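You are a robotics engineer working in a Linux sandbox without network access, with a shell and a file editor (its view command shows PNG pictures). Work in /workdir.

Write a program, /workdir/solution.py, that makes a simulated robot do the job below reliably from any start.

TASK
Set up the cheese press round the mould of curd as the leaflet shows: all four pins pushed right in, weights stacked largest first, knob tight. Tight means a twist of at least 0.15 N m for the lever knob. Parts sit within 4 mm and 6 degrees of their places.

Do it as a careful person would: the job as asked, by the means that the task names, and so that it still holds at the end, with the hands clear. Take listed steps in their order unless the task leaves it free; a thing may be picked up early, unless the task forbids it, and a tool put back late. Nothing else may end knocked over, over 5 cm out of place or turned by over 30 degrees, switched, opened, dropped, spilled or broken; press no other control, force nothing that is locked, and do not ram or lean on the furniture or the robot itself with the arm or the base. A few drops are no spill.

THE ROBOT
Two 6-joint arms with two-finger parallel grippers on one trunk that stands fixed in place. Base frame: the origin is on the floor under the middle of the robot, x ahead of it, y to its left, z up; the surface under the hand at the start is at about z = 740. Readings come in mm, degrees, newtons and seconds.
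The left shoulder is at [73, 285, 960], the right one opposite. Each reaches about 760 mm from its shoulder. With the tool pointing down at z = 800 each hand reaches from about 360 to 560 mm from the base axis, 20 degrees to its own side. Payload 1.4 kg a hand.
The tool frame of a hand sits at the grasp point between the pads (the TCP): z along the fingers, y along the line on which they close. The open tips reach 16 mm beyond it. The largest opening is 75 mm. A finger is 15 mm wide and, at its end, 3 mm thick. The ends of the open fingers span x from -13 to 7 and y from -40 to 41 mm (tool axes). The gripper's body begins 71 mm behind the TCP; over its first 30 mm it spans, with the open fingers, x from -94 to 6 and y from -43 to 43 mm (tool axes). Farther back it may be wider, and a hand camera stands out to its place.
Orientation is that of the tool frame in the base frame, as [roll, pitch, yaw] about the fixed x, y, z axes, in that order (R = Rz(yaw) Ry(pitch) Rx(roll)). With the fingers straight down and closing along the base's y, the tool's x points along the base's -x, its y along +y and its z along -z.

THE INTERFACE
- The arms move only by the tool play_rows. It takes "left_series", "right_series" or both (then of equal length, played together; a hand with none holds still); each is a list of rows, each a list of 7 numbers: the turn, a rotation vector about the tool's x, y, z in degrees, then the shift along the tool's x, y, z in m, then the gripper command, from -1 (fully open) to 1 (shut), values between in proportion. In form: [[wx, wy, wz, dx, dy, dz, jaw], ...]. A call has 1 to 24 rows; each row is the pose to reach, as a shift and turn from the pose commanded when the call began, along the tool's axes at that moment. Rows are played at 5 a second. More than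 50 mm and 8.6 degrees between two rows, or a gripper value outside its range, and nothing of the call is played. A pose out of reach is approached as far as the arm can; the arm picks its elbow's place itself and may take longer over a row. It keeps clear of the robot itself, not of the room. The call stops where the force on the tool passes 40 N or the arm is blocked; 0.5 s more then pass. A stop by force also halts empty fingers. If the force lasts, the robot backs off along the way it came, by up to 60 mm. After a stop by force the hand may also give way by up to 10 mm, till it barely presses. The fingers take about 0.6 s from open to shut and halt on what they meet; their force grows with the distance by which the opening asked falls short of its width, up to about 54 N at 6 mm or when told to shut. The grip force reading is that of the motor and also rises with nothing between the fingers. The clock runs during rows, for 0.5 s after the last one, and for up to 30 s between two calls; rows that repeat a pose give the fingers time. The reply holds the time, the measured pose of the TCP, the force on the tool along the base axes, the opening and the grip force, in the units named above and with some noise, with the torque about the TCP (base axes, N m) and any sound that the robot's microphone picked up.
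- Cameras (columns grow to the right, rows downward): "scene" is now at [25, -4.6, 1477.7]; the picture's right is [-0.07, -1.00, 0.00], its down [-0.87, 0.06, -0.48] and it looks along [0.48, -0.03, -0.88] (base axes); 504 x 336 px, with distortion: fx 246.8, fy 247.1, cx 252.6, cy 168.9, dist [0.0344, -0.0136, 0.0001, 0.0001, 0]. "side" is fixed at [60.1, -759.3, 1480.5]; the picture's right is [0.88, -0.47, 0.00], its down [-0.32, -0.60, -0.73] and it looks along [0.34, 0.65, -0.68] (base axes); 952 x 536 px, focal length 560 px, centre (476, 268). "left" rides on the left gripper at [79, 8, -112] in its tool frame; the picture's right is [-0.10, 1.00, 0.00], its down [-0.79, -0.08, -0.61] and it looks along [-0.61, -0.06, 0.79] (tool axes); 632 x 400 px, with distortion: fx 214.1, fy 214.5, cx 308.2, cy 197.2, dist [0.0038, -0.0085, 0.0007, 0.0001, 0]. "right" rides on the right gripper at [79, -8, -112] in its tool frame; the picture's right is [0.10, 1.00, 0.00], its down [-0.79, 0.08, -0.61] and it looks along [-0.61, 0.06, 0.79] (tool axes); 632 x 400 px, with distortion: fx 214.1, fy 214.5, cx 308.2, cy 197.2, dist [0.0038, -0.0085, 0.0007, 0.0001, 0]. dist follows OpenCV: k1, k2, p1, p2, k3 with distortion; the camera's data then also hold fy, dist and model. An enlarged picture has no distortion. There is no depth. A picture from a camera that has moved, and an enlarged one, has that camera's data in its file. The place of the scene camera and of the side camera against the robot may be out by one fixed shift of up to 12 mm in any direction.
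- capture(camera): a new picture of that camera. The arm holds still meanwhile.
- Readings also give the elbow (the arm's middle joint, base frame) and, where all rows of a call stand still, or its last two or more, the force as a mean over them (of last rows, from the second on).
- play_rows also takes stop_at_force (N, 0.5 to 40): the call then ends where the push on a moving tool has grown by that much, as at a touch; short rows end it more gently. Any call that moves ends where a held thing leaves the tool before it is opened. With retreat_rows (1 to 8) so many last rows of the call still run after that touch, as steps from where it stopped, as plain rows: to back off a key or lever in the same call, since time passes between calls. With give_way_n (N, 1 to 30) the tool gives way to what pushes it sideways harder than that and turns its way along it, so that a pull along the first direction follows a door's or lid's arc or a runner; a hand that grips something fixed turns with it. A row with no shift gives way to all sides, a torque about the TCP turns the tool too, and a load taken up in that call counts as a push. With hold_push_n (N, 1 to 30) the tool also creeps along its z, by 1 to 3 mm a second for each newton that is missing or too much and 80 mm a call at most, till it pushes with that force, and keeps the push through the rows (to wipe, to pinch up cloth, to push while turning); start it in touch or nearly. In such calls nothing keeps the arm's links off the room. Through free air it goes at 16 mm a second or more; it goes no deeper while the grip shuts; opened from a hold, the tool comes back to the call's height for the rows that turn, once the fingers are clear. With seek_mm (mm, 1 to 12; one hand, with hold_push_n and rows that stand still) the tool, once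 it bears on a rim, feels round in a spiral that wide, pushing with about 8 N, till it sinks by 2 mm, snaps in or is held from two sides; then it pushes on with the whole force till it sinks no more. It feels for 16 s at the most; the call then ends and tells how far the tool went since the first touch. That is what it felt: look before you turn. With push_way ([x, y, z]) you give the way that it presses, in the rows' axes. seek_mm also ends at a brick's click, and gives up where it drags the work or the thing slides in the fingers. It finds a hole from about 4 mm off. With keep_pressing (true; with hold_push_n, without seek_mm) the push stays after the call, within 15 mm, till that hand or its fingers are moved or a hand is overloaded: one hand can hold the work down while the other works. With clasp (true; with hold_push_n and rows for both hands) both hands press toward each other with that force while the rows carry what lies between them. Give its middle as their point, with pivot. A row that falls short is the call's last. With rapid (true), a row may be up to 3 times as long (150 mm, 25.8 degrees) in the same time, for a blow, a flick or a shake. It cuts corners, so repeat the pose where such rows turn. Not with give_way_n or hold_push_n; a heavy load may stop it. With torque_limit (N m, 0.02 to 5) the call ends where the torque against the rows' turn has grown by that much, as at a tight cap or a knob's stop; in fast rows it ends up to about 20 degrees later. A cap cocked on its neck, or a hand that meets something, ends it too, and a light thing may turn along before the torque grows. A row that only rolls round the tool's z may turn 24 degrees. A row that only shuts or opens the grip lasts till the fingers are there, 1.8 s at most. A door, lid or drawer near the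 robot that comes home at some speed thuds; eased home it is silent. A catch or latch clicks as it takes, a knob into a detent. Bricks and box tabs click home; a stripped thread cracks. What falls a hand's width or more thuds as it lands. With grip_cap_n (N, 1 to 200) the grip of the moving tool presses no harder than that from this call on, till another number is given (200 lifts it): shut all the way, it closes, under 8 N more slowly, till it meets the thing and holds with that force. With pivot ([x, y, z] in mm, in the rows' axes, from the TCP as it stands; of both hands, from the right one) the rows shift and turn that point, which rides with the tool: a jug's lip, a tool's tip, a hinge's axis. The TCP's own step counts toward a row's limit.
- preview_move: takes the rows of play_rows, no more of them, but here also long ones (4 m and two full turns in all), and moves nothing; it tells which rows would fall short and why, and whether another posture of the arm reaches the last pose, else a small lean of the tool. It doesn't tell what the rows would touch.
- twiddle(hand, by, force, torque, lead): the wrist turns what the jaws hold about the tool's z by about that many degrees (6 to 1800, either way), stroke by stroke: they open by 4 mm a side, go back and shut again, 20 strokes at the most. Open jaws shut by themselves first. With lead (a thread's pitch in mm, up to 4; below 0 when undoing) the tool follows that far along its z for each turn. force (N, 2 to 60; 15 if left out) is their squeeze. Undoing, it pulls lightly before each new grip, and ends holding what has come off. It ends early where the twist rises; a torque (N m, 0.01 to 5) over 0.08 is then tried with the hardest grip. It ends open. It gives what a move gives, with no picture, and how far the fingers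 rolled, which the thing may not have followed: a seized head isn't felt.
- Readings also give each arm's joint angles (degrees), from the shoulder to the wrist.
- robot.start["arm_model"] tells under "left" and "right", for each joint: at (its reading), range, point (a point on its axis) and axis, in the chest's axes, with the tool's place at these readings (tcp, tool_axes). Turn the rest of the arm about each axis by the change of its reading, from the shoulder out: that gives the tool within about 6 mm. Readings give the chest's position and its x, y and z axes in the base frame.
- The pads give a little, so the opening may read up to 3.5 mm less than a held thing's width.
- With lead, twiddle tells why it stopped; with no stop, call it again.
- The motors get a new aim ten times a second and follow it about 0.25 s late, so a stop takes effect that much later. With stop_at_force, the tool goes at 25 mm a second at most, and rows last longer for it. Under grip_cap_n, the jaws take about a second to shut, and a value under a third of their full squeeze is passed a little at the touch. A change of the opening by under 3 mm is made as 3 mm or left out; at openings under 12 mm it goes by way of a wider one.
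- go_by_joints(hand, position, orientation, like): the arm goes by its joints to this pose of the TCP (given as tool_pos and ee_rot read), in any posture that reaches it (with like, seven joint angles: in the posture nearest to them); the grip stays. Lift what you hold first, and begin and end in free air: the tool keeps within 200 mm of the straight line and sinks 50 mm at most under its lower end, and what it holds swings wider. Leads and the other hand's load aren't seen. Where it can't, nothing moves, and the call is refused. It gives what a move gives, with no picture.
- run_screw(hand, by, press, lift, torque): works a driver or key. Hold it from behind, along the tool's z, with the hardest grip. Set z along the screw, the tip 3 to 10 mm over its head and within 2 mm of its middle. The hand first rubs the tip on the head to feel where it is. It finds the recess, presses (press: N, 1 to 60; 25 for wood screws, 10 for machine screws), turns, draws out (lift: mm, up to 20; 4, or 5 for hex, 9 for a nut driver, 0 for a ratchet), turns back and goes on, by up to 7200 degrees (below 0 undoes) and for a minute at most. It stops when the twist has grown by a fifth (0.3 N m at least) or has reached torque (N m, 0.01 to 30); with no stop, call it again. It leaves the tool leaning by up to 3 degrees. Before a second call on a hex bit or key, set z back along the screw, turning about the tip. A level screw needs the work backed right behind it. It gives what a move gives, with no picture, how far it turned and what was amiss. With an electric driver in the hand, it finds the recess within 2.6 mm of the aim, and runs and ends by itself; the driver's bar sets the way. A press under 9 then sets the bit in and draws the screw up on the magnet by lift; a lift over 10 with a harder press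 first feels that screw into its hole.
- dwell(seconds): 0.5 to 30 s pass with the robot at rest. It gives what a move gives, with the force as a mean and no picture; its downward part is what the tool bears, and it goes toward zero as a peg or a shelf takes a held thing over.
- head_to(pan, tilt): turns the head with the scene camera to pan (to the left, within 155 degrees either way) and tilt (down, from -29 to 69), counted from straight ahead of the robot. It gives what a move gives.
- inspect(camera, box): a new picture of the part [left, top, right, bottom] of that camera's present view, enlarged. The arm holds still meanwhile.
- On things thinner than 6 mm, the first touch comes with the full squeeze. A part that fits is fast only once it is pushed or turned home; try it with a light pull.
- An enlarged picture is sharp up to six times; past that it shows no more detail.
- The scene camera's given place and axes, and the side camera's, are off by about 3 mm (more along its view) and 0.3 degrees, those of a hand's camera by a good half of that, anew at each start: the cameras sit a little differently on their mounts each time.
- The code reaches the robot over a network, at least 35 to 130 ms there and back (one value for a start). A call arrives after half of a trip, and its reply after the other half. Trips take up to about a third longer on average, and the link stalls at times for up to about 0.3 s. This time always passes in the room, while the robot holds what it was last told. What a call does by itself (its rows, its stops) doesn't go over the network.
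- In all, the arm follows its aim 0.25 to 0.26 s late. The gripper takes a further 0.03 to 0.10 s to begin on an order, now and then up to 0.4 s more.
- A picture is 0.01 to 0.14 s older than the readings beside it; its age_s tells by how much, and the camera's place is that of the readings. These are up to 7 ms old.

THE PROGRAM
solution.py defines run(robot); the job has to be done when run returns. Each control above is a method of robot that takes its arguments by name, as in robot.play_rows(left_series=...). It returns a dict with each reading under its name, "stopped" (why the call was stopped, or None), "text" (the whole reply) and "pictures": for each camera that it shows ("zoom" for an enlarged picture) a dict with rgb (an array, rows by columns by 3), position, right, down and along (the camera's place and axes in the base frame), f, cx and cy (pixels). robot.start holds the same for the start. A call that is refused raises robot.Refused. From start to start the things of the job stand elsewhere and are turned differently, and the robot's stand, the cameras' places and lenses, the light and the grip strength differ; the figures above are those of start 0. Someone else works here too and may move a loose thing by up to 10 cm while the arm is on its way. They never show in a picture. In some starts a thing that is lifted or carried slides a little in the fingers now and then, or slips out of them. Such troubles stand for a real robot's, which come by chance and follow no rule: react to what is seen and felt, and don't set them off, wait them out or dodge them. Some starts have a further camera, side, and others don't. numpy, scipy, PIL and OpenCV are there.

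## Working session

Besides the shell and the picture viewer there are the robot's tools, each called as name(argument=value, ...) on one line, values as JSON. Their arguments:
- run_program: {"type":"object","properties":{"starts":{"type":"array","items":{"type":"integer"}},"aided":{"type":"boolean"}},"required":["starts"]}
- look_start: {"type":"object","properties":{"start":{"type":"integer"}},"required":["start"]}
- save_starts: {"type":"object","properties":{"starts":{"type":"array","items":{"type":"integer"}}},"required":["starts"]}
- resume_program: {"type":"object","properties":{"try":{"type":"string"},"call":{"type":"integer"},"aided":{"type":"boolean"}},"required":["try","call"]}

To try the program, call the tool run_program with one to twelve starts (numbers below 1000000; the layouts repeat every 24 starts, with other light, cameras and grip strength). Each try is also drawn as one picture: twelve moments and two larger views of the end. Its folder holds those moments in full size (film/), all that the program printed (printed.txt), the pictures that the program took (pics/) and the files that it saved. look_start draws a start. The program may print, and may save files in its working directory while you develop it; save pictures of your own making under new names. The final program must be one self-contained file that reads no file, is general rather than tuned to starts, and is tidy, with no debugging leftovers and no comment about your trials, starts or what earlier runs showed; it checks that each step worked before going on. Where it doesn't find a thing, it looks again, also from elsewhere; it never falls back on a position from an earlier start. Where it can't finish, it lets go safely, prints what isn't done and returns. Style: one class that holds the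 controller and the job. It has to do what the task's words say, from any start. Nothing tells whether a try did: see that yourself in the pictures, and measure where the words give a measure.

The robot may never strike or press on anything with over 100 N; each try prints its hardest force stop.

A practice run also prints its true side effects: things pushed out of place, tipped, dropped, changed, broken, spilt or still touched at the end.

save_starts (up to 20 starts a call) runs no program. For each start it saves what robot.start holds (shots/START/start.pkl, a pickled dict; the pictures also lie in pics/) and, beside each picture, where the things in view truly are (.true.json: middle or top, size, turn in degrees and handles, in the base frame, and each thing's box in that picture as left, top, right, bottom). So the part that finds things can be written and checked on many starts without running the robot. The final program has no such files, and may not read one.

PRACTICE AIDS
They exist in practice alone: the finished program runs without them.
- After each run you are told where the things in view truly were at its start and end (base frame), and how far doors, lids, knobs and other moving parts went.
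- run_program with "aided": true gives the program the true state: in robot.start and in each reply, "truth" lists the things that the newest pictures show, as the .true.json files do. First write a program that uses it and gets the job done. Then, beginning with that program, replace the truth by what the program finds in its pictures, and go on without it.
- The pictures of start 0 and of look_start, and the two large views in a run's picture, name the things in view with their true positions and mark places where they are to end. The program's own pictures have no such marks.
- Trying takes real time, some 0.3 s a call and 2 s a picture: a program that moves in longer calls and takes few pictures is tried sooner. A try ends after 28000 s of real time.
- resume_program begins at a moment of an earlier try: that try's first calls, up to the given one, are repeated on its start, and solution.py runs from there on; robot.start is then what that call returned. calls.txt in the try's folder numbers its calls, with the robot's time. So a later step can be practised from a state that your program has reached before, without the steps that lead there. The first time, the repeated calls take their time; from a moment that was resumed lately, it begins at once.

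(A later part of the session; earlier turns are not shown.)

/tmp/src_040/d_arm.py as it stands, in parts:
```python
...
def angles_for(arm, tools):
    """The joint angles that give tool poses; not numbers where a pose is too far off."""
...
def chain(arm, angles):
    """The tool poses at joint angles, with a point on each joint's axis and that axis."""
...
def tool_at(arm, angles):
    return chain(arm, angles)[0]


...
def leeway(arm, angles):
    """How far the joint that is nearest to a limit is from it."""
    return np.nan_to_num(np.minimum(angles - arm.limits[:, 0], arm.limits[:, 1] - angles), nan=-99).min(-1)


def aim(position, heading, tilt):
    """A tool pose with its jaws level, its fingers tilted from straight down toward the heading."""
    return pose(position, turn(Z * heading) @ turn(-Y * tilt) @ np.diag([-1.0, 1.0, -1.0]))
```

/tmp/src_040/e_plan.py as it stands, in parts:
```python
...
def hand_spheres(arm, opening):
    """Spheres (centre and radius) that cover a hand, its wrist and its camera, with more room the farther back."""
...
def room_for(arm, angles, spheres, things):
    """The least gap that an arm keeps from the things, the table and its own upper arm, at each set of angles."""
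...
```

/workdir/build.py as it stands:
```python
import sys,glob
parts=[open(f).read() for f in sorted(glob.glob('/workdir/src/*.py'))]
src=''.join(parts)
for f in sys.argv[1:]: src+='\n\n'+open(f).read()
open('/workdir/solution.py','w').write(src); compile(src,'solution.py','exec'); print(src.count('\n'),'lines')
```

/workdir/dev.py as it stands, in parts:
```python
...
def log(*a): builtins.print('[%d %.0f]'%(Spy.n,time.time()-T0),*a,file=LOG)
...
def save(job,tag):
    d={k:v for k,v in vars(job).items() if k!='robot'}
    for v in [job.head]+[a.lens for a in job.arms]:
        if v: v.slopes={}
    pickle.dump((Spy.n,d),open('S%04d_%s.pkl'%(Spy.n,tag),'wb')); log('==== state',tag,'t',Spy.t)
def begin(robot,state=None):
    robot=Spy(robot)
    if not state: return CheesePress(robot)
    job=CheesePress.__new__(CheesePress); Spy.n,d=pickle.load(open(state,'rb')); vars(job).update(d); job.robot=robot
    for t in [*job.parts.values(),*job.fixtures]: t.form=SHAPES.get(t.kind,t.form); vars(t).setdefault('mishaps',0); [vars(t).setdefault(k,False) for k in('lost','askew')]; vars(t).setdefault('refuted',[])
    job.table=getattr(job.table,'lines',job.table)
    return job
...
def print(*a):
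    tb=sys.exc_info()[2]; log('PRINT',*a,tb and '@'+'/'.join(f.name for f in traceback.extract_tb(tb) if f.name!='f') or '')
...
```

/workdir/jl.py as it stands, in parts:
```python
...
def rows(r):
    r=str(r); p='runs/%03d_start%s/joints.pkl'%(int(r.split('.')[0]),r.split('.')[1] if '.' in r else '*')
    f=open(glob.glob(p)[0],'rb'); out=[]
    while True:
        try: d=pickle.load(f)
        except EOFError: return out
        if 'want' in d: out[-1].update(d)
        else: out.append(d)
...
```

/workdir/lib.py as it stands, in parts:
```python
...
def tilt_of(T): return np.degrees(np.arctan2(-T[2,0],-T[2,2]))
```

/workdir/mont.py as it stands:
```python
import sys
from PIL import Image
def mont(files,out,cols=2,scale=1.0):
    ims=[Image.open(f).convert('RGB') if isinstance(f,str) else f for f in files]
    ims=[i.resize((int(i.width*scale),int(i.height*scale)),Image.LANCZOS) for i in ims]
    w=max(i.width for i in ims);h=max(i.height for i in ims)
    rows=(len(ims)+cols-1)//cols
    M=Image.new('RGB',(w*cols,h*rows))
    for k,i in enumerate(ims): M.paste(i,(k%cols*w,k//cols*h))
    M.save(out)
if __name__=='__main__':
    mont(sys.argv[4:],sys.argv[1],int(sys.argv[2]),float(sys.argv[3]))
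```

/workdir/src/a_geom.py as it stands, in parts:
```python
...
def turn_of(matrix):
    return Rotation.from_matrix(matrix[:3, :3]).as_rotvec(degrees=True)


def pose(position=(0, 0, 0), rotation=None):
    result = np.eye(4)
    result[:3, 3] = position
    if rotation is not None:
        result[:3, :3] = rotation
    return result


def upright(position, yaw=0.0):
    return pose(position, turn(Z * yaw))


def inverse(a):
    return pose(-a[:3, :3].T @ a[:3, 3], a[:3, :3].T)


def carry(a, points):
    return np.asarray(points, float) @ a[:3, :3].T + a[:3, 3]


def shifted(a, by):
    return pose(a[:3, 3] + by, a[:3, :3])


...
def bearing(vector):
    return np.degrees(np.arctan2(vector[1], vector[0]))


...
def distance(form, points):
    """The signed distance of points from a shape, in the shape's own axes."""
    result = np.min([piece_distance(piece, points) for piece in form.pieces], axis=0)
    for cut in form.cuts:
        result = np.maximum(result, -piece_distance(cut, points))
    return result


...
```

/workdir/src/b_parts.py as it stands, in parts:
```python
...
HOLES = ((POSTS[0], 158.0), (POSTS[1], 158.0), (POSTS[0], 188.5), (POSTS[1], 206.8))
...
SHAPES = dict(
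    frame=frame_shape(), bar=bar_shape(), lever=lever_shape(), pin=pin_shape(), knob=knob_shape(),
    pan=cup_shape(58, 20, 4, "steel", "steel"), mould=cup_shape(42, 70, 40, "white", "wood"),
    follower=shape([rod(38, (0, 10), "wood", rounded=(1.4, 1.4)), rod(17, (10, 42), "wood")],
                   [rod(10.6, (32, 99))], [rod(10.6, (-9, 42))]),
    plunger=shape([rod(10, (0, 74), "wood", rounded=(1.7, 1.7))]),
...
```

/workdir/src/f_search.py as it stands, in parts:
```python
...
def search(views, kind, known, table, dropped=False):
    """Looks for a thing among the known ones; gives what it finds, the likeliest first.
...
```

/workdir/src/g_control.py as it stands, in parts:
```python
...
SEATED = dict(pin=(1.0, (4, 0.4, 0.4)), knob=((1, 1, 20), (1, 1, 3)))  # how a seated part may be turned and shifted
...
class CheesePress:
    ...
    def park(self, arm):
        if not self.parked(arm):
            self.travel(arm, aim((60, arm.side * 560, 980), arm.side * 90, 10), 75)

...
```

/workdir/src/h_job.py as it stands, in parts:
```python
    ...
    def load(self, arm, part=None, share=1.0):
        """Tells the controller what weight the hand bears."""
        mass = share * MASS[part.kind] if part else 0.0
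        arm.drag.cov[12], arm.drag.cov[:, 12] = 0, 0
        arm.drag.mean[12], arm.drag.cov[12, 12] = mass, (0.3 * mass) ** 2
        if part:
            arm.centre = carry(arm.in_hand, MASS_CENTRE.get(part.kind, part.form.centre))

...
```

View /workdir/v/a.png

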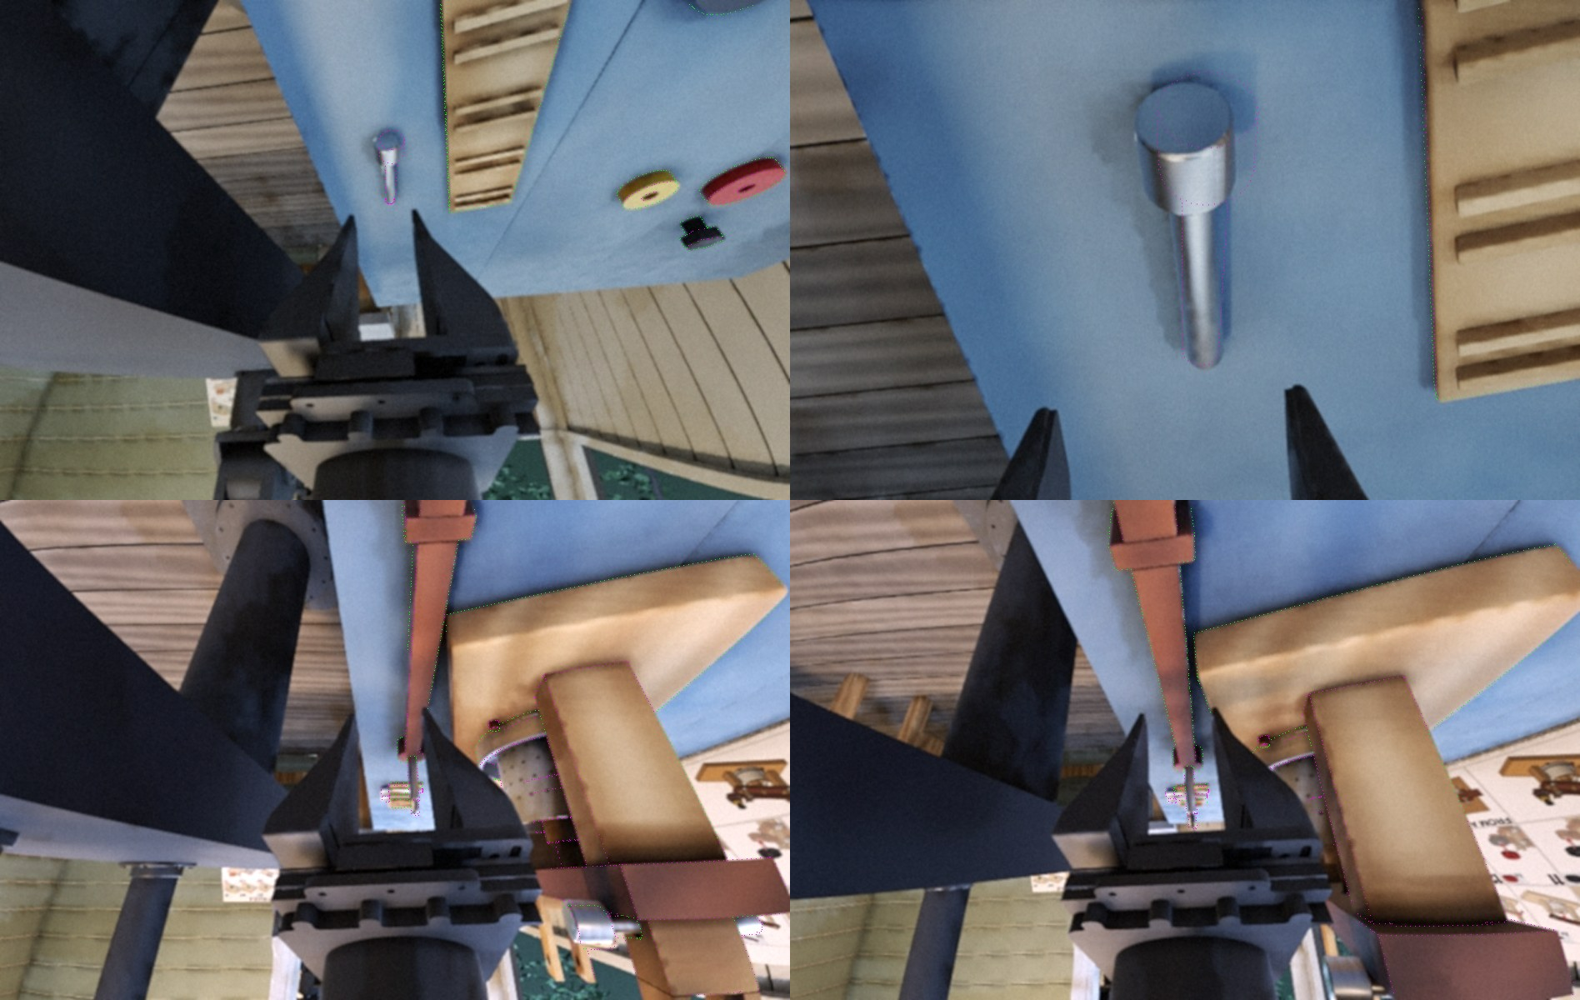

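```bash
cd /workdir && grep -E "WORLD|HAULED" runs/043_start128/log.txt | cut -c1-260; sed -n '/==== state plunger/,/^\[350 /p' runs/043_start128/log.txt | sed -e 's/  */ /g;s/\[ /[/g;s/ \]/]/g' | cut -c1-175 | head -60
```

```text
[7 31] WORLD frame(511,177,-90) lever(290,278,-87) bar(369,251,-86) pan(655,448,0) mould(475,514,0) follower(346,611,0) black(442,-74,-0) red(652,-205,-0) green(584,-40,-0) yellow(547,-110,-0) plunger(470,403,0) knob(562,-237,-0) pin(300,-157,0) pin(300,-116,0
[58 290] HAULED [429.6 165.1] -79.71816687230007 wanted [430. 165.] -80.0
[58 290] WORLD frame(430,165,-80) lever(291,278,-87) bar(510,690,30) pan(656,448,-0) mould(476,514,-0) follower(346,611,0) black(441,-73,0) red(652,-204,-0) green(584,-40,-0) yellow(547,-110,0) plunger(471,402,-0) knob(562,-236,-0) pin(300,-157,0) pin(299,-116
[289 1050] ==== state plunger t 570.2
[290 1054] travel left [466. 402. 867.] miss [-0.5 0.3 -0.1] m 0.00
[291 1056] look l hand [0.2 0. -1.] [-0.3 0. 0.3] focus [-0.5 -0.5 0.] [0. 0. 0.] fram:123/0.86 plun:70/0.81
[293 1060] look l hand [0.2 -0.3 -0.1] [-0.1 -0.1 -0.] focus [-0. 0. 0.] [0. 0. 0.] fram:141/0.85 plun:79/0.86
[295 1066] gripped plunger left opening 18.5 width 20 cost 1.0 tilt 25 q [15. 31. 92. 33. -1. 2.]
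[297 1071] look l hand [0.3 -0.2 1.6] [-0.1 -0.1 0.1] held [0.4 -0.1 0.] [-0.4 1. 0.2] fram:125/0.85 plun:69/0.81
[298 1078] travel left [420. 196. 989.] miss [0.5 -0.2 -1.2] m 0.02
[299 1080] look l hand [-0.2 -0.1 0.6] [-0. -0. 0.] held [0.1 0.2 0.2] [0. 0.3 -0.] focus [-0.7 -0.5 0.] [0. 0. 0.] fram:471/0.64 plun:69/0.64
[302 1088] look l hand [0.4 0.2 -1.7] [0. 0.3 0.2] held [-0. 0.1 0.5] [-0.1 0.7 0.1] fram:623/0.59 plun:147/0.75
[304 1097] gate short 48.4 lat [1.2 1.1] F [-1. -1.2 1.6] rot [0.5 0.4 0.1]
[305 1101] plunged depth 46 short 40.4 lat [1.2 -0.5] F [0.1 -0.6 2.7] rot [0.5 0.2 0.1]
[308 1115] stuck 10.0
[309 1128] rubbed short 2.0 lat [1.8 0.8] F [7. -2.9 -1.1] rot [0.3 0.8 -0.1]
[310 1132] fed short -0.5 lat [0.4 -0.9] F [6.6 0.3 2.5] rot [-0.1 -0.3 -0.1]
[315 1143] look l hand [0.1 -0.2 1.1] [-0. -0. 0.1] focus [3.6 -1.2 1.4] [-2.1 -4.8 -0.] TRUE [(array([-29.4, 0.1, 143.]), 2)] est [-30. 0.5 144.3] fram:556/0.65 plun:126/0.78
[315 1143] SEATED plunger False short 1.4
[315 1143] PRINT Mishap: the plunger is not right in its place. @persist/mount
[318 1151] travel left [416. 198. 974.] miss [1. 0.5 0.5] m 0.00
[319 1152] look l hand [-0.5 0. 0.7] [0.1 0. 0.] focus [0.3 -1. 0.2] [-0.6 -0.5 -0.] TRUE [(array([-29.4, 0.1, 143.]), 2)] est [-29.6 -0. 144.5] fram:482/0.69 plun:43/0.62
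[321 1158] look l hand [-0.2 -0.1 -1.5] [0.1 0.2 -0.] focus [0.2 -0.4 -8.7] [-0.3 -0.2 -0.] TRUE [(array([-29.4, 0.1, 143.]), 2)] est [-29.6 -0. 135.7] fram:493/0.68 plun:40/0
[325 1175] gripped plunger left opening 18.9 width 20 cost 1.0 tilt 37 q [-13. 4. 108. 33. -6. 7.]
[328 1187] travel left [419. 196. 989.] miss [2.1 -0.8 4.2] m 0.02
[329 1190] look l hand [-0.1 -0.5 -0.4] [0.1 0.1 0.1] held [0.2 -0.1 0.3] [0.4 -0. -0.2] focus [-0.5 0.2 0.] [0. 0. 0.2] fram:483/0.69 plun:72/0.69
[332 1199] look l hand [0.1 0.3 -0.7] [0. 0.2 0.1] held [-0.6 0.1 -0.6] [0.4 -0.3 -0.2] fram:606/0.64 plun:148/0.51
[333 1205] gate short 50.0 lat [-0.2 -0.4] F [0.7 0. 1.9] rot [-0.1 -0.2 -0.2]
[334 1209] plunged depth 46 short 41.6 lat [0.9 -0.9] F [1.2 -1.6 7.] rot [0.2 0. -0.]
[335 1214] stuck 40.6
[336 1226] rubbed short 33.6 lat [-1.9 -6.] F [7.6 -3.1 -0.6] rot [-0.1 -0.1 -0.2]
[339 1240] stuck 6.1
[340 1252] rubbed short 3.7 lat [-1.4 -3.3] F [8.7 0.5 1.6] rot [-0.2 -0.8 -0.1]
[341 1257] stuck 4.6
[342 1271] rubbed short 4.2 lat [-1.9 -4.5] F [-7.2 3.8 2.1] rot [0.3 -0.9 0.4]
[343 1275] fed short 4.4 lat [-2.2 -5.3] F [0.1 -0.6 9.3] rot [-0.1 -0.9 -0.]
[350 1297] PRINT RELOOK 2
```

```bash
cd /workdir && cat jl.py | head -20; python jl.py 43.128 333 349 | cut -c1-200; grep -h "TRUE" runs/043_start12[37]/log.txt | grep leve: | sed -e 's/.*TRUE//;s/array//;s/  */ /g' | cut -c1-120; grep -h "TRUE" runs/043_*/log.txt | grep plun: | sed -e 's/.*focus//;s/array//;s/  */ /g' | cut -c1-120
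```

```text
from lib import *
def rows(r):
    r=str(r); p='runs/%03d_start%s/joints.pkl'%(int(r.split('.')[0]),r.split('.')[1] if '.' in r else '*')
    f=open(glob.glob(p)[0],'rb'); out=[]
    while True:
        try: d=pickle.load(f)
        except EOFError: return out
        if 'want' in d: out[-1].update(d)
        else: out.append(d)
_st=pickle.load(open('shots/0/start.pkl','rb')); ARMS={h:make_arm(h,_st['arm_model'][h],np.array(_st['chest position'])) for h in('left','right')}
if __name__=='__main__':
    f=lambda a:' '.join('%5.1f'%x for x in a)
    for d in rows(sys.argv[1]):
        if int(sys.argv[2])<=d['n']<=int(sys.argv[3]):
            a=ARMS[d['arm']]; c,m,m0=tool_at(a,d['cmds'][-1]),tool_at(a,d['m1']),tool_at(a,d['m0'])
            print(d['n'],len(d['cmds']),'moved',f(m[:3,3]-m0[:3,3]),'|lead',f(c[:3,3]-m[:3,3]),'%.1f'%apart(c,m)[1],'|jl',f(d['cmds'][-1]-d['m1']),'F',d['F'],'m %.2f'%d['drag'][12],d['op'])
333 10 moved   1.5  -0.9  -0.7 |lead   3.1   4.8 -10.8 1.8 |jl   0.2   1.6   0.3  -0.8   1.3   0.0 F [0.7, 0.0, 1.9] m 0.02 18.9
334 8 moved   0.6   0.6  -8.4 |lead   2.0   4.3 -13.4 1.4 |jl   0.2   1.4   1.2  -1.8   1.0   0.1 F [1.2, -1.6, 7.0] m 0.02 18.9
335 8 moved   1.1  -3.9  -1.5 |lead  -3.3  -4.3 -28.6 2.9 |jl  -0.4   3.1   2.3  -2.6  -0.5  -0.8 F [-1.7, 2.5, 13.4] m 0.02 18.5
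336 23 moved   3.1   1.3  -4.7 |lead -16.3  10.5  -2.7 3.4 |jl   0.6  -1.1   0.9   3.5   0.6   0.4 F [7.6, -3.1, -0.6] m 0.02 18.5
337 8 moved  -1.4  -2.3 -13.4 |lead  -2.2   1.6  -2.7 1.0 |jl  -0.2  -0.2   0.7  -0.3   0.9  -0.6 F [5.9, -1.5, 2.9] m 0.02 18.5
338 8 moved   0.1   2.1 -14.9 |lead  -4.0   2.2 -21.4 2.6 |jl   0.3   2.5   1.4  -1.4  -0.3  -0.0 F [-2.3, -0.6, 7.9] m 0.02 18.5
339 6 moved  -0.2   0.5  -1.7 |lead  -3.3   3.9 -19.9 3.1 |jl  -0.0   2.5   1.0  -0.9   1.3  -1.1 F [-1.5, -1.1, 8.3] m 0.02 18.5
340 23 moved  -2.1  -2.0  -0.1 |lead -17.1   2.2  -8.0 3.5 |jl  -0.3  -0.4   1.4   2.4   0.2  -1.1 F [8.7, 0.5, 1.6] m 0.02 18.5
341 5 moved   1.4   2.4  -1.0 |lead  -1.9   6.1 -18.8 2.7 |jl   0.4   2.3   1.1  -1.2   1.2  -0.5 F [-2.1, -0.7, 6.6] m 0.02 18.5
342 23 moved  -0.3  -3.5   0.0 |lead  -1.5  -3.3  -9.9 2.2 |jl  -0.5   2.1  -0.8   0.7   0.2  -1.0 F [-7.2, 3.8, 2.1] m 0.02 18.5
343 5 moved   1.2   2.3  -0.5 |lead  -4.0   2.5 -18.3 2.0 |jl   0.5   1.8   1.7  -1.6  -0.7   0.2 F [0.1, -0.6, 9.3] m 0.02 18.5
344 11 moved  -7.8   0.9  53.1 |lead   7.6   0.6   8.9 1.8 |jl   0.3  -0.0  -1.5  -0.2   0.2   0.1 F [-1.6, -0.2, -3.2] m 0.02 18.5
345 3 moved  -0.1  -0.3  -0.1 |lead   3.1   0.0   1.2 0.6 |jl   0.0   0.4  -0.6  -0.1   0.3  -0.4 F [-1.5, 0.9, -1.4] m 0.02 18.5
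346 10 moved   4.9   2.3  -5.8 |lead   2.5   4.3 -10.1 1.6 |jl   0.2   1.3   0.6  -1.0   1.3   0.0 F [-0.4, -1.2, 2.9] m 0.02 18.5
 [(([-22.8, -0.5, 222. ]), 1)] est [-21. -0.2 222.5] fram:304/0.64 leve:167/0.68
 [(([-22.8, -0.5, 222. ]), 1)] est [-18.6 -0.1 224.7] fram:306/0.67 leve:167/0.64
 [(([-22.8, -0.5, 222. ]), 1)] est [-21.8 -0.2 221.8] fram:305/0.68 leve:228/0.55
 [(([-22., 0., 221.]), 1)] est [-20.8 0.5 222.2] fram:308/0.68 leve:159/0.72
 [(([-22., 0., 221.]), 1)] est [-20.8 0.4 222.3] fram:301/0.71 leve:160/0.67
 [(([-22., 0., 221.]), 1)] est [-21.8 0.9 221.8] fram:273/0.71 leve:213/0.52
 [(([-22., 0., 221.]), 1)] est [-20.9 0.2 221.2] fram:302/0.71 leve:152/0.69
 [(([-22. , -0.4, 221. ]), 1)] est [-20.1 0.2 222.5] fram:236/0.69 leve:178/0.65
 [(([-22. , -0.4, 221. ]), 1)] est [-19. 0.2 222.2] fram:161/0.78 leve:173/0.66
 [(([-22. , -0.4, 221. ]), 1)] est [-19.1 0.3 220.6] fram:204/0.71 leve:179/0.56
 [(([-22.3, -1.7, 221. ]), 1)] est [-20.1 -0.8 221.8] fram:162/0.74 leve:170/0.66
 [ 2.4 -0.8 0.5] [-1.5 -2.4 0. ] TRUE [(([-30. , 0.5, 143. ]), 0)] est [-30.1 0.9 143.5] fram:540/0.62 plun:128/0.59
 [ 1.2 0.8 -0.4] [ 0.6 -1.3 -0. ] TRUE [(([-31. , 0.1, 143. ]), 2)] est [-30.5 -0.2 142.6] fram:499/0.67 plun:106/0.64
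 [ 0.5 0. -1.2] [ 0.4 0.3 -0. ] TRUE [(([-29.5, 1. , 143. ]), 0)] est [-30.1 0.8 141.8] fram:597/0.67 plun:94/0.72
 [0.8 1. 0.6] [-0.2 0.1 0. ] TRUE [(([-30.5, 0.9, 143. ]), 2)] est [-31.4 0.2 143.6] fram:585/0.51 plun:108/0.61
 [ 3. -2.5 0.2] [-2.2 -2.1 0. ] TRUE [(([-30.5, 0.9, 143. ]), 0)] est [-29.9 1.9 143.1] fram:582/0.61 plun:119/0.66
 [ 1.6 -0.8 1.3] [-2. -1.9 0. ] TRUE [(([-29.8, 0.8, 143. ]), 0)] est [-30.5 0.3 144.3] fram:542/0.60 plun:130/0.79
 [ 0.4 0.5 -2.2] [ 0.5 0.2 -0. ] TRUE [(([-30.4, 0.3, 143. ]), 2)] est [-30.6 0.1 140.8] fram:530/0.51 plun:96/0.59
 [3.1 0.1 1.3] [ 0.2 -3.6 0. ] TRUE [(([-30.5, 0.3, 143. ]), 1)] est [-30.4 0.7 144.2] fram:611/0.59 plun:128/0.74
 [ 3.6 -1.2 1.4] [-2.1 -4.8 -0. ] TRUE [(([-29.4, 0.1, 143. ]), 2)] est [-30. 0.5 144.3] fram:556/0.65 plun:126/0.78
 [ 0.3 -1. 0.2] [-0.6 -0.5 -0. ] TRUE [(([-29.4, 0.1, 143. ]), 2)] est [-29.6 -0. 144.5] fram:482/0.69 plun:43/0.62
 [ 0.2 -0.4 -8.7] [-0.3 -0.2 -0. ] TRUE [(([-29.4, 0.1, 143. ]), 2)] est [-29.6 -0. 135.7] fram:493/0.68 plun:40/0.37
 [ 4.2 -0.4 1.2] [-0.9 -4.8 0. ] TRUE [(([-30.5, 2. , 143. ]), 2)] est [-30. 1.1 144.1] fram:503/0.65 plun:122/0.73
 [ 1. -0.6 0.3] [-1.3 -1.8 0. ] TRUE [(([-30.1, 0.2, 143. ]), 2)] est [-30.2 -0.3 143.2] fram:566/0.68 plun:119/0.66
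 [ 2.9 -0.2 0.1] [ 0.6 -3.2 0. ] TRUE [(([-28.8, -0.2, 143. ]), 0)] est [-29.1 0.6 143.1] fram:523/0.57 plun:137/0.55
 [ 0.6 -0.7 -1.3] [ 0. -0.4 -0. ] TRUE [(([-28.6, 1.4, 143. ]), 2)] est [-29.5 0.6 141.7] fram:584/0.59 plun:104/0.51
```

```bash
cd /workdir && cat > t49.py <<'E'
import re,glob,sys,pickle,numpy as np
from lib import *
for f in sorted(glob.glob('runs/%s_*/log.txt'%sys.argv[1])):
    L=open(f).read().split('\n'); m=f[14:17]; fed=None
    for i,l in enumerate(L):
        if ' fed ' in l: fed=float(re.search(r'short (\S+)',l)[1])
        g=re.search(r'^\[(\d+) .*SEATED (pin\d) (\w+) short (\S+)',l)
        if g:
            fs=[x for x in sorted(glob.glob(f[:-7]+'L*.pkl')) if int(x[-8:-4])<=int(g[1])]; T=pickle.load(open(fs[-1],'rb'))['truth']
            fr=[t for t in T if t['name']=='press frame']; x,z=HOLES[int(g[2][3])]; tr='?'
            if fr:
                P=[carry(inverse(upright((*fr[0]['centre'][:2],740),fr[0]['yaw'])),t['centre']) for t in T if t['name']=='steel pin']
                P=[p for p in P if abs(p[0]-x)<8 and abs(p[2]-z)<6]
                if P: tr='%.0f'%((-3.5 if z<170 else 6.5)-P[0][1])
            m+=' | %s f%.0f e%.0f t%s'%(g[2][3],fed,float(g[4]),tr)
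    print(m)
E
python t49.py 043
```

```text
120 | 0 f1 e2 t1 | 1 f3 e5 t5 | 1 f-0 e0 t0 | 2 f-2 e-1 t0 | 3 f2 e1 t1
121 | 0 f0 e2 t-0 | 1 f5 e11 t9 | 1 f2 e0 t-1 | 2 f-0 e-2 t1 | 3 f-1 e1 t0
122 | 0 f1 e0 t-0 | 1 f3 e4 t3 | 1 f5 e4 t4 | 1 f-1 e1 t0 | 2 f6 e2 t3 | 3 f0 e1 t2
123 | 0 f-0 e3 t0 | 0 f5 e-0 t0 | 1 f4 e5 t4 | 1 f2 e7 t4 | 1 f2 e1 t-1 | 2 f4 e-1 t1 | 3 f2 e2 t1
124 | 0 f1 e1 t1 | 1 f2 e2 t1 | 2 f4 e-1 t1 | 3 f1 e2 t1
125 | 0 f1 e1 t-0 | 1 f3 e5 t5 | 1 f1 e2 t1 | 2 f2 e-0 t0 | 3 f1 e1 t1
126 | 0 f0 e3 t-0 | 1 f2 e0 t1 | 2 f-1 e-2 t-0 | 3 f2 e-1 t2
127 | 0 f-2 e1 t1 | 1 f1 e1 t-1 | 2 f4 e1 t3
128 | 0 f-0 e4 t6 | 0 f1 e9 t9 | 0 f-5 e1 t-0 | 1 f2 e1 t-1
129 | 0 f0 e2 t0 | 1 f2 e1 t-1 | 2 f4 e2 t4 | 3 f2 e1 t0
130 | 0 f-0 e7 t8 | 0 f5 e6 t7 | 0 f-2 e0 t0 | 1 f-2 e0 t-0 | 2 f3 e2 t4 | 3 f-0 e3 t1
131 | 0 f0 e4 t-1 | 0 f7 e0 t-1 | 1 f2 e1 t0
```

```bash
cd /workdir && grep -h "robot's body" runs/*/log.txt | wc -l; grep -l "robot's body" runs/*/log.txt; grep -h "robot's body" runs/043_start131/log.txt | head -1 | cut -c1-700; cat > t50.py <<'E'
from jl import *
R=Record(kind='robot',form=SHAPES['robot'],pose=pose())
for d in rows('43.131'):
    if d['n'] in (155,163,228,356,412,171,172,173):
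        a=ARMS[d['arm']]; sp=hand_spheres(a,32)
        for q in (d['cmds'][-1],d['m1']):
            T=tool_at(a,q); g=distance(R.form,carry(T,sp[:,:3]))-sp[:,3]; k=g.argmin()
            print(d['n'],T[:3,3].round(),'tilt %.0f head %.0f'%(tilt_of(T),bearing(-T[:,0])),q.round(),'gap %.0f'%g[k],sp[k].round(),carry(T,sp[k,:3]).round(),'room %.0f'%room_for(a,q[None],sp[sp[:,2]<-70],[R])[0],chain(a,q)[1][2:5].round().tolist())
E
python t50.py
```

```text
12
runs/043_start131/log.txt
[155 608] STOPPED None ["right hand out of reach, approached as far as the arm can: row 1 (row 1: the arm would meet the robot's body; short by 5.0 mm and 1.0 degrees)", "right joints allow a turn about the tool's z of: [130.0, -110.0]"]
171 [ 262. -244.  751.] tilt -1 head 14 [ 15.  23. 125.  33.   0.   1.] gap 4 [  87.   -8. -122.   26.] [ 182. -273.  874.] room 4 [[178.0, -268.0, 1203.0], [308.0, -232.0, 990.0], [307.0, -232.0, 916.0]]
171 [ 268. -246.  756.] tilt -0 head 14 [ 15.  22. 124.  34.  -1.   1.] gap 9 [  87.   -8. -122.   26.] [ 185. -274.  878.] room 9 [[174.0, -270.0, 1205.0], [310.0, -233.0, 996.0], [310.0, -233.0, 922.0]]
172 [ 269. -245.  756.] tilt 0 head 15 [ 15.  22. 124.  34.  -1.   1.] gap 9 [  87.   -8. -122.   26.] [ 186. -273.  878.] room 9 [[174.0, -269.0, 1205.0], [311.0, -232.0, 996.0], [311.0, -232.0, 922.0]]
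172 [ 268. -247.  756.] tilt -0 head 14 [ 15.  22. 124.  34.  -1.   1.] gap 10 [  87.   -8. -122.   26.] [ 186. -274.  879.] room 10 [[174.0, -270.0, 1205.0], [310.0, -233.0, 997.0], [310.0, -233.0, 922.0]]
173 [ 275. -244.  819.] tilt 1 head 15 [ 15.  10. 120.  49.  -1.   1.] gap 57 [  87.   -8. -122.   26.] [ 189. -273.  939.] room 30 [[122.0, -283.0, 1220.0], [311.0, -232.0, 1061.0], [313.0, -232.0, 987.0]]
173 [ 270. -247.  813.] tilt 0 head 14 [ 15.  11. 120.  49.  -1.   0.] gap 54 [  87.   -8. -122.   26.] [ 187. -275.  934.] room 30 [[127.0, -282.0, 1219.0], [311.0, -234.0, 1053.0], [311.0, -234.0, 979.0]]
```

```bash
cd /workdir && cat > d10.py <<'E'
import re
def run(robot):
    job=begin(robot); R=job.fixtures[0]
    for arm in job.arms:
      sp=hand_spheres(arm,75)
      for y in (60,200,330):
        for heading,tilt,z in [(15,0,755),(15,-15,755),(15,25,755),(-30,10,755),(50,20,755),(-50,20,755),(90,10,755),(-90,10,755),(0,45,790),(0,20,830)]:
            if arm.side==1 and y!=200: continue
            tools=[aim((x,arm.side*y,z),heading,tilt) for x in np.linspace(360,140,23)]
            q=angles_for(arm,np.array(tools))
            first=aim((360,arm.side*y,900),heading,tilt)
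            moves=[inverse(arm.command)@t for t in [first]+tools]
            rows=[[*map(float,turn_of(m)),*map(float,m[:3,3]/1000),-1] for m in moves]
            try: t=robot.preview_move(**{arm.name+'_series':rows})['text']
            except robot.Refused as e: t=str(e)
            m=re.search(r"row (\d+): ([^;]*); short by ([\d.]+)",t)
            if m:
                k=max(int(m[1])-2,0); T=shifted(tools[k],float(m[3])*X); g=distance(R.form,carry(T,sp[:,:3]))-sp[:,3]; j=g.argmin()
                log(arm.name,y,heading,tilt,z,m[2][:30],m[3],'x %.0f gap %.0f'%(T[0,3],g[j]),sp[j,:3].round(),carry(T,sp[j,:3]).round(),'lee %.0f'%leeway(arm,q[k]))
            else: log(arm.name,y,heading,tilt,z,t[:200].replace('\n','|'))
      job.park(arm)
E
python build.py dev.py d10.py
```

```text
2254 lines
```

run_program(starts=[11])

```text
start 11: the program ran to its end; ended at 12 s after 42 calls; force stops 0; side effects: none; picture: runs/044_start11/film.png
truly, at the start (base frame, mm): press frame middle [474.0, 136.0, 850.0], turned -93.0 degrees; whey pan middle [533.0, 383.0, 750.0], turned 92.0 degrees; cheese mould middle [347.0, 392.0, 775.0], turned -95.0 degrees; follower disc middle [335.0, 559.0, 761.0], turned 81.0 degrees; guide bar middle [336.0, 187.0, 749.0], turned -86.0 degrees; plunger rod middle [435.0, 353.0, 777.0], turned 114.0 degrees; press lever middle [244.0, 269.0, 781.0], turned -87.0 degrees; steel pin middle [265.0, -125.0, 749.0], turned -75.0 degrees; steel pin middle [276.0, -165.0, 749.0], turned -75.0 degrees; steel pin middle [287.0, -205.0, 749.0], turned -75.0 degrees; steel pin middle [298.0, -245.0, 749.0], turned -75.0 degrees; black weight middle [336.0, -6.0, 746.0], turned 57.0 degrees; red weight middle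 [667.0, -179.0, 746.0], turned 141.0 degrees; green weight middle [576.0, -92.0, 746.0], turned 122.0 degrees; yellow weight middle [485.0, -232.0, 746.0], turned 118.0 degrees; lever knob middle [589.0, -306.0, 754.0], turned -82.0 degrees
truly, at the end (base frame, mm): press frame middle [474.0, 136.0, 850.0], turned -93.0 degrees; whey pan middle [533.0, 383.0, 750.0], turned 92.0 degrees; cheese mould middle [347.0, 392.0, 775.0], turned -95.0 degrees; follower disc middle [335.0, 559.0, 761.0], turned 81.0 degrees; guide bar middle [336.0, 187.0, 749.0], turned -86.0 degrees; plunger rod middle [435.0, 353.0, 777.0], turned 114.0 degrees; press lever middle [244.0, 269.0, 781.0], turned -87.0 degrees; steel pin middle [265.0, -125.0, 749.0], turned -75.0 degrees; steel pin middle [276.0, -165.0, 749.0], turned -75.0 degrees; steel pin middle [287.0, -205.0, 749.0], turned -75.0 degrees; steel pin middle [298.0, -245.0, 749.0], turned -75.0 degrees; black weight middle [336.0, -6.0, 746.0], turned 57.0 degrees; red weight middle [667.0, -179.0, 746.0], turned 141.0 degrees; green weight middle [576.0, -92.0, 746.0], turned 122.0 degrees; yellow weight middle [485.0, -232.0, 746.0], turned 118.0 degrees; lever knob middle [589.0, -306.0, 754.0], turned -82.0 degrees
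```

```bash
cd /workdir && cut -d']' -f2- runs/044_start11/log.txt | sed -e 's/  */ /g' | cut -c1-130 | head -44
```

```text
 wall 05:02:22 cpus 2 /workdir/runs/044_start11
 left 200 15 0 755 the arm would meet the robot's 6.0 x 186 gap -5 [ -8. 51. -62.] [180. 251. 817.] lee 19
 left 200 15 -15 755 the arm would meet the robot's 5.0 x 175 gap -6 [ -2. 45. -27.] [172. 246. 781.] lee 28
 left 200 15 25 755 the arm would meet the robot's 6.0 x 306 gap -16 [ 87. 8. -122.] [178. 174. 829.] lee 26
 left 200 -30 10 755 the arm would meet the robot's 9.0 x 269 gap -8 [ 87. 8. -122.] [180. 260. 860.] lee 29
 left 200 50 20 755 the arm would meet the robot's 8.0 x 268 gap -11 [ 87. 8. -122.] [183. 111. 840.] lee 27
 left 200 -50 20 755 the arm would meet the robot's 12.0 x 252 gap -15 [ 87. 8. -122.] [179. 300. 840.] lee 15
 left 200 90 10 755 the arm would meet the robot's 7.0 x 227 gap -9 [-70. 51. -62.] [176. 259. 828.] lee -0
 left 200 -90 10 755 the arm would meet the robot's 7.0 x 227 gap -9 [-70. -51. -62.] [176. 141. 828.] lee 21
 left 200 0 45 790 the arm would meet the robot's 4.0 x 324 gap -17 [ 87. 8. -122.] [176. 208. 815.] lee 12
 left 200 0 20 830 the arm would meet the robot's 11.0 x 181 gap -1 [ 0. -43. -18.] [175. 157. 847.] lee 15
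 travel left [ 60. 560. 980.] miss [-0.4 0.1 -0.5] m 0.00
 right 60 15 0 755 the arm would meet the robot's 7.0 x 187 gap -4 [ -8. 51. -62.] [181. -9. 817.] lee 47
 right 60 15 -15 755 joint 4 at its end (1 is at th 7.0 x 367 gap 132 [ 87. -8. -122.] [318. -81. 895.] lee 23
 right 60 15 25 755 the arm would meet the robot's 4.0 x 304 gap -13 [ 87. -8. -122.] [ 180. -101. 829.] lee 44
 right 60 -30 10 755 the arm would meet the robot's 5.0 x 275 gap -10 [ 87. -8. -122.] [178. -13. 860.] lee 42
 right 60 50 20 755 the arm would meet the robot's 12.0 x 252 gap -15 [ 87. -8. -122.] [ 179. -160. 840.] lee 37
 right 60 -50 20 755 the arm would meet the robot's 8.0 x 268 gap -11 [ 87. -8. -122.] [183. 29. 840.] lee 14
 right 60 90 10 755 the arm would meet the robot's 7.0 x 227 gap -9 [-70. 51. -62.] [176. -1. 828.] lee 45
 right 60 -90 10 755 joint 6 at its end (1 is at th 12.0 x 372 gap 136 [-70. -51. -62.] [ 321. -119. 828.] lee -9
 right 60 0 45 790 the arm would meet the robot's 4.0 x 324 gap -17 [ 87. -8. -122.] [176. -68. 815.] lee 37
 right 60 0 20 830 the arm would meet the robot's 11.0 x 181 gap -1 [ 0. -43. -18.] [ 175. -103. 847.] lee 41
 right 200 15 0 755 the arm would meet the robot's 7.0 x 197 gap 3 [ 87. -8. -122.] [ 115. -230. 877.] lee 24
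 right 200 15 -15 755 the arm would meet the robot's 5.0 x 175 gap -6 [ -2. 45. -27.] [ 172. -154. 781.] lee 33
 right 200 15 25 755 the arm would meet the robot's 4.0 x 304 gap -13 [ 87. -8. -122.] [ 180. -241. 829.] lee 22
 right 200 -30 10 755 the arm would meet the robot's 5.0 x 275 gap -10 [ 87. -8. -122.] [ 178. -153. 860.] lee 31
 right 200 50 20 755 the arm would meet the robot's 12.0 x 252 gap -15 [ 87. -8. -122.] [ 179. -300. 840.] lee 16
 right 200 -50 20 755 the arm would meet the robot's 8.0 x 268 gap -11 [ 87. -8. -122.] [ 183. -111. 840.] lee 27
 right 200 90 10 755 the arm would meet the robot's 7.0 x 227 gap -9 [-70. 51. -62.] [ 176. -141. 828.] lee 21
 right 200 -90 10 755 the arm would meet the robot's 7.0 x 227 gap -9 [-70. -51. -62.] [ 176. -259. 828.] lee -1
 right 200 0 45 790 the arm would meet the robot's 4.0 x 324 gap -17 [ 87. -8. -122.] [ 176. -208. 815.] lee 12
 right 200 0 20 830 the arm would meet the robot's 11.0 x 181 gap -1 [ 0. -43. -18.] [ 175. -243. 847.] lee 15
 right 330 15 0 755 the arm would meet the robot's 7.0 x 197 gap 3 [ 87. -8. -122.] [ 115. -360. 877.] lee 17
 right 330 15 -15 755 the arm would meet the robot's 5.0 x 175 gap -6 [ -2. 45. -27.] [ 172. -284. 781.] lee 25
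 right 330 15 25 755 the arm would meet the robot's 4.0 x 304 gap -13 [ 87. -8. -122.] [ 180. -371. 829.] lee 19
 right 330 -30 10 755 the arm would meet the robot's 5.0 x 275 gap -10 [ 87. -8. -122.] [ 178. -283. 860.] lee 26
 right 330 50 20 755 the arm would meet the robot's 10.0 x 250 gap -17 [ 87. -8. -122.] [ 177. -430. 840.] lee 15
 right 330 -50 20 755 the arm would meet the robot's 8.0 x 268 gap -11 [ 87. -8. -122.] [ 183. -241. 840.] lee 17
 right 330 90 10 755 the arm would meet the robot's 7.0 x 227 gap -9 [-70. 51. -62.] [ 176. -271. 828.] lee 14
 right 330 -90 10 755 the arm would meet the robot's 6.0 x 226 gap -10 [-70. -51. -62.] [ 175. -389. 828.] lee 15
 right 330 0 45 790 the arm would meet the robot's 13.0 x 323 gap -18 [ 87. -8. -122.] [ 175. -338. 815.] lee 3
 right 330 0 20 830 the arm would meet the robot's 9.0 x 239 gap -8 [ 87. -8. -122.] [ 116. -338. 915.] lee 17
 travel right [ 60. -560. 980.] miss [-1.4 1.2 0.1] m 0.00
```

```bash
cd /workdir && sed -n '/==== state bar/,/==== state pin0/p' runs/043_start129/log.txt | grep -E "gripped|look|gate|plunged|Mishap|fed" | sed -e 's/  */ /g;s/\[ /[/g;s/ \]/]/g' | cut -c1-150 | awk 'NR<16 || /gripped|Mishap|fed/' ; sed -n '/==== state bar/,/==== state pin0/p' runs/043_start129/log.txt | grep -E "look|gate|plunged|rubbed" | sed -e 's/  */ /g;s/\[ /[/g;s/ \]/]/g' | cut -c1-150 | tail -8
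```

```text
[115 454] look r hand [-3.4 19.4 -2.7] [0.8 0.3 0.4] focus [3.5 -10.8 0.] [0. 0. 0.] fram:0/0.00 bar:318/0.43
[117 459] look r hand [0.4 0.7 0.3] [0.2 -0.3 0.] focus [0.4 -1. 0.] [0. 0. -0.] fram:0/0.00 bar:318/0.45
[119 465] gripped bar right opening 49.4 width 50 cost 2.5 tilt 35 q [-44. 38. 95. 35. -37. 71.]
[121 471] look r hand [0. 0. 0.] [0. 0. 0.] held [-0.5 0.5 0.8] [0.3 0.2 -0.2] fram:0/0.00 bar:357/0.31
[124 488] look r hand [-0.2 -0.6 0.5] [-0.1 -0.1 -0.1] held [1.2 0.6 -2.] [0.2 -1.2 0.] fram:18/0.90 bar:359/0.29
[129 499] look r hand [-1.9 -0.4 1.5] [-0.4 -0.4 0.7] held [0.4 -0.2 -0.6] [0.4 0.1 0.] fram:696/0.75 bar:1628/0.32
[130 504] gate short 90.4 lat [-0.3 -0.1 -0.2 0.1] F [8.5 4.3 3.] rot [-0.1 0.1 -0.1]
[131 508] plunged depth 86.0 short 87.2 lat [1.6 -1.1 1.7 -0.9] F [8.3 3.4 2.9] rot [0.8 -0.7 -0.1]
[140 546] look r hand [-0.8 -0.2 0.9] [-0.3 -0.3 0.4] held [-0.2 0.3 -0.3] [-0.2 -0.1 0.1] fram:734/0.75 bar:1613/0.33
[142 555] gate short 89.8 lat [0.5 0.8 0.5 0.7] F [9.4 4.8 2.3] rot [-0.2 0. 0.]
[143 559] plunged depth 86.0 short 87.9 lat [2.6 -0.5 2.7 -0.5] F [7.4 2.5 2.6] rot [0.9 -1. -0.]
[152 597] look r hand [-0.8 -0.5 0.5] [-0.2 -0.2 0.4] held [-0.2 -0. -0.1] [0.4 -0. -0.2] fram:723/0.75 bar:1634/0.32
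[154 605] gate short 88.9 lat [0.1 -1.3 0.2 -1.1] F [9.7 4.3 1.9] rot [-0. -0. -0.1]
[155 610] plunged depth 86.0 short 88.0 lat [2.5 -2.9 2.6 -2.6] F [8.2 3.8 3.] rot [0.8 -0.7 -0.1]
[164 648] look r hand [-0.7 0.1 0.7] [-0.2 -0.3 0.3] held [0.1 -0. 0.3] [-0.2 -0. 0.2] fram:724/0.76 bar:1629/0.32
[241 961] PRINT Mishap: the bar does not go in. @persist/mount/insert
[259 1010] gripped bar right opening 49.4 width 50 cost 2.3 tilt 35 q [57. 50. 74. 23. 17. -31.]
[280 1099] fed short 18.7 lat [0.5 0.7 0.4 0.3] F [0.8 -0.9 15.5] rot [0.6 -0.7 0.1]
[302 1200] fed short 18.5 lat [0.8 0.8 0.8 0.7] F [-0.9 -1.9 13.8] rot [0.4 -0.9 0.]
[321 1285] fed short 18.7 lat [0.7 0.7 0.6 0.4] F [0. -1. 15.3] rot [0.6 -0.6 0.1]
[342 1381] fed short 19.5 lat [0.4 0.3 0.4 -0.] F [0.6 -2.5 15.4] rot [0.5 -1. 0.1]
[363 1480] fed short 19.0 lat [0.6 0.5 0.5 0.1] F [0.8 0.1 15.8] rot [0.7 -0.3 0.2]
[384 1578] fed short 18.8 lat [0.7 1.2 0.6 0.8] F [-1.1 -2.1 15.7] rot [0.5 -0.5 0.1]
[405 1681] fed short 19.9 lat [0.3 0.8 0.2 0.3] F [-0.5 -1.1 14.4] rot [0.7 -0.9 0.2]
[426 1810] fed short 19.2 lat [0.5 0.4 0.4 0.1] F [1.8 0. 16.8] rot [0.6 -0.6 0.1]
[447 1926] fed short 18.9 lat [0.6 0.7 0.5 0.6] F [-1.2 -1.1 14.3] rot [0.3 -1. 0.1]
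[468 2043] fed short 21.0 lat [0.9 1. 0.7 0.4] F [2.1 0. 15.4] rot [1. -0.6 0.2]
[470 2054] PRINT Mishap: the bar does not go in. @persist/mount/insert
[487 2109] gripped bar right opening 49.4 width 50 cost 2.6 tilt 30 q [58. 52. 67. 32. 14. -31.]
[517 2234] fed short 1.9 lat [-0.4 1.3 -0.5 1.1] F [-0.3 -0.2 4.4] rot [0.2 -0. 0.1]
[499 2151] plunged depth 86.0 short 88.5 lat [0.9 1.6 0.8 1.3] F [8.5 5.1 4.1] rot [0.6 -0.9 0.1]
[500 2162] rubbed short 86.2 lat [-0.5 1.9 -1.2 0.1] F [-9.6 -4.4 -2.8] rot [0.6 -0.2 0.6]
[501 2173] rubbed short 85.7 lat [1.4 1.5 1.3 1.2] F [8.7 3.2 4.] rot [0.1 0.3 0.1]
[508 2189] look r hand [0.1 0. 0.3] [-0. 0. 0.1] held [0.2 0.1 0.1] [-0.2 -0. 0.1] fram:738/0.71 bar:1647/0.73
[510 2200] gate short 88.9 lat [-1.3 0.7 -1. 1.3] F [9.4 4.8 2.8] rot [-0.2 -0. -0.2]
[511 2204] plunged depth 86.0 short 87.4 lat [-0.8 0.4 -0.5 1.] F [8.4 4.9 4.8] rot [0.3 -0.7 -0.2]
[512 2215] rubbed short 80.2 lat [-0.5 1.3 -0.9 0.1] F [-9.6 -3.8 -4.6] rot [-0.1 0.7 0.4]
[521 2245] look r hand [0.2 -0.8 -0.2] [-0.1 0.1 -0.2] focus [0.2 -0.1 -0.4] [-0.1 -0.2 -0.1] TRUE [(array([-30.1, 0.2, 144.]), 0)] est [-30.3 0.5 142
```

```bash
cd /workdir && python - <<'E'
from PIL import Image
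a=Image.open('runs/043_start129/L0115.jpg'); b=Image.open('runs/043_start129/L0129.jpg'); 
W=Image.new('RGB',(1896,600)); W.paste(a,(0,0)); W.paste(b.crop((0,0,948,600)),(948,0)); W.resize((1580,500)).save('v/a.png')
E
grep -E "WORLD|move|gripped bar" runs/043_start129/log.txt | cut -c1-110 | head -5; sed -n '/^\[24[1-9] /,/^\[27[0-9] /p' runs/043_start129/log.txt | grep -E "look" | sed -e 's/  */ /g;s/\[ /[/g;s/ \]/]/g' | cut -c1-150; sed -n '/^\[47[0-9] /,/^\[49[0-9] /p' runs/043_start129/log.txt | grep -E "look" | sed -e 's/  */ /g;s/\[ /[/g;s/ \]/]/g' | cut -c1-150
```

```text
[7 68] WORLD frame(494,-39,-96) lever(253,-40,-91) bar(351,-26,-95) pan(520,284,0) mould(301,206,0) follower(4
[14 124] gripped bar right opening 49.2 width 50 cost 4.2 tilt 20 q [ 44.  36.  97.  30.  12. -43.]
[39 208] WORLD frame(446,-32,-111) lever(253,-41,-91) bar(301,-599,60) pan(520,284,-0) mould(301,206,0) follow
[119 465] gripped bar right opening 49.4 width 50 cost 2.5 tilt 35 q [-44.  38.  95.  35. -37.  71.]
[259 1010] gripped bar right opening 49.4 width 50 cost 2.3 tilt 35 q [ 57.  50.  74.  23.  17. -31.]
[244 969] look r hand [1.3 -1.1 0.4] [0.2 0.2 -0.6] held [0.1 0.1 -0.1] [-0. -0. -0.2] fram:23/0.95 bar:363/0.30
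[246 979] look r hand [-0.7 -0.7 -1.7] [-0.3 -0.1 -0.3] held [-0.3 0.6 0.9] [0.4 0.1 0.] fram:78/0.92 bar:359/0.32
[253 995] look r hand [0.5 0.3 0.8] [0.2 -0.2 -0.] focus [0.5 2.5 0.] [0. 0. 0.8] fram:92/0.89 bar:219/0.59
[255 999] look r hand [-0.6 -0.2 -0.8] [-0.2 0. -0.1] focus [-0.5 0. 0.] [0. 0. -0.1] fram:75/0.89 bar:320/0.43
[261 1016] look r hand [0.8 0.1 0.7] [0.1 -0.2 -0.1] held [-18.2 1.9 12.1] [-0.2 -0.5 0.] fram:80/0.89 bar:402/0.32
[263 1024] look r hand [1.1 -0.2 -0.4] [0. 0.1 -0.2] held [-12.3 -0.3 10.2] [0.3 0.9 -0.1] fram:180/0.75 bar:328/0.80
[268 1035] look r hand [-0.2 -0.2 0.] [0.1 0.1 -0.1] held [0.1 0.2 -0.6] [-0. 0. -0.] fram:858/0.72 bar:1508/0.71
[473 2062] look r hand [0.2 -0.9 -0.7] [-0. 0.2 -0.2] held [-0.3 -0.2 0.8] [-0.1 0.2 0.1] fram:215/0.67 bar:315/0.76
[475 2074] look r hand [1.3 0.2 -0.1] [-0. -0.2 -0.1] held [0. 0.6 -0.2] [0.2 0. -0.1] fram:187/0.83 bar:314/0.86
[482 2094] look r hand [0.1 -0.1 -0.3] [0. -0.2 -0.] focus [0.6 0.8 0.] [0. 0. 0.2] fram:91/0.88 bar:226/0.93
[484 2100] look r hand [-0.1 -0.2 -0.4] [-0.1 -0. -0.1] focus [-0.3 -0.1 0.] [0. 0. -0.1] fram:79/0.87 bar:326/0.81
[489 2115] look r hand [0.3 0.1 1.] [0.1 -0.1 0.] held [1. 1.7 0.9] [0.4 0.2 -0.2] fram:98/0.88 bar:374/0.83
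```

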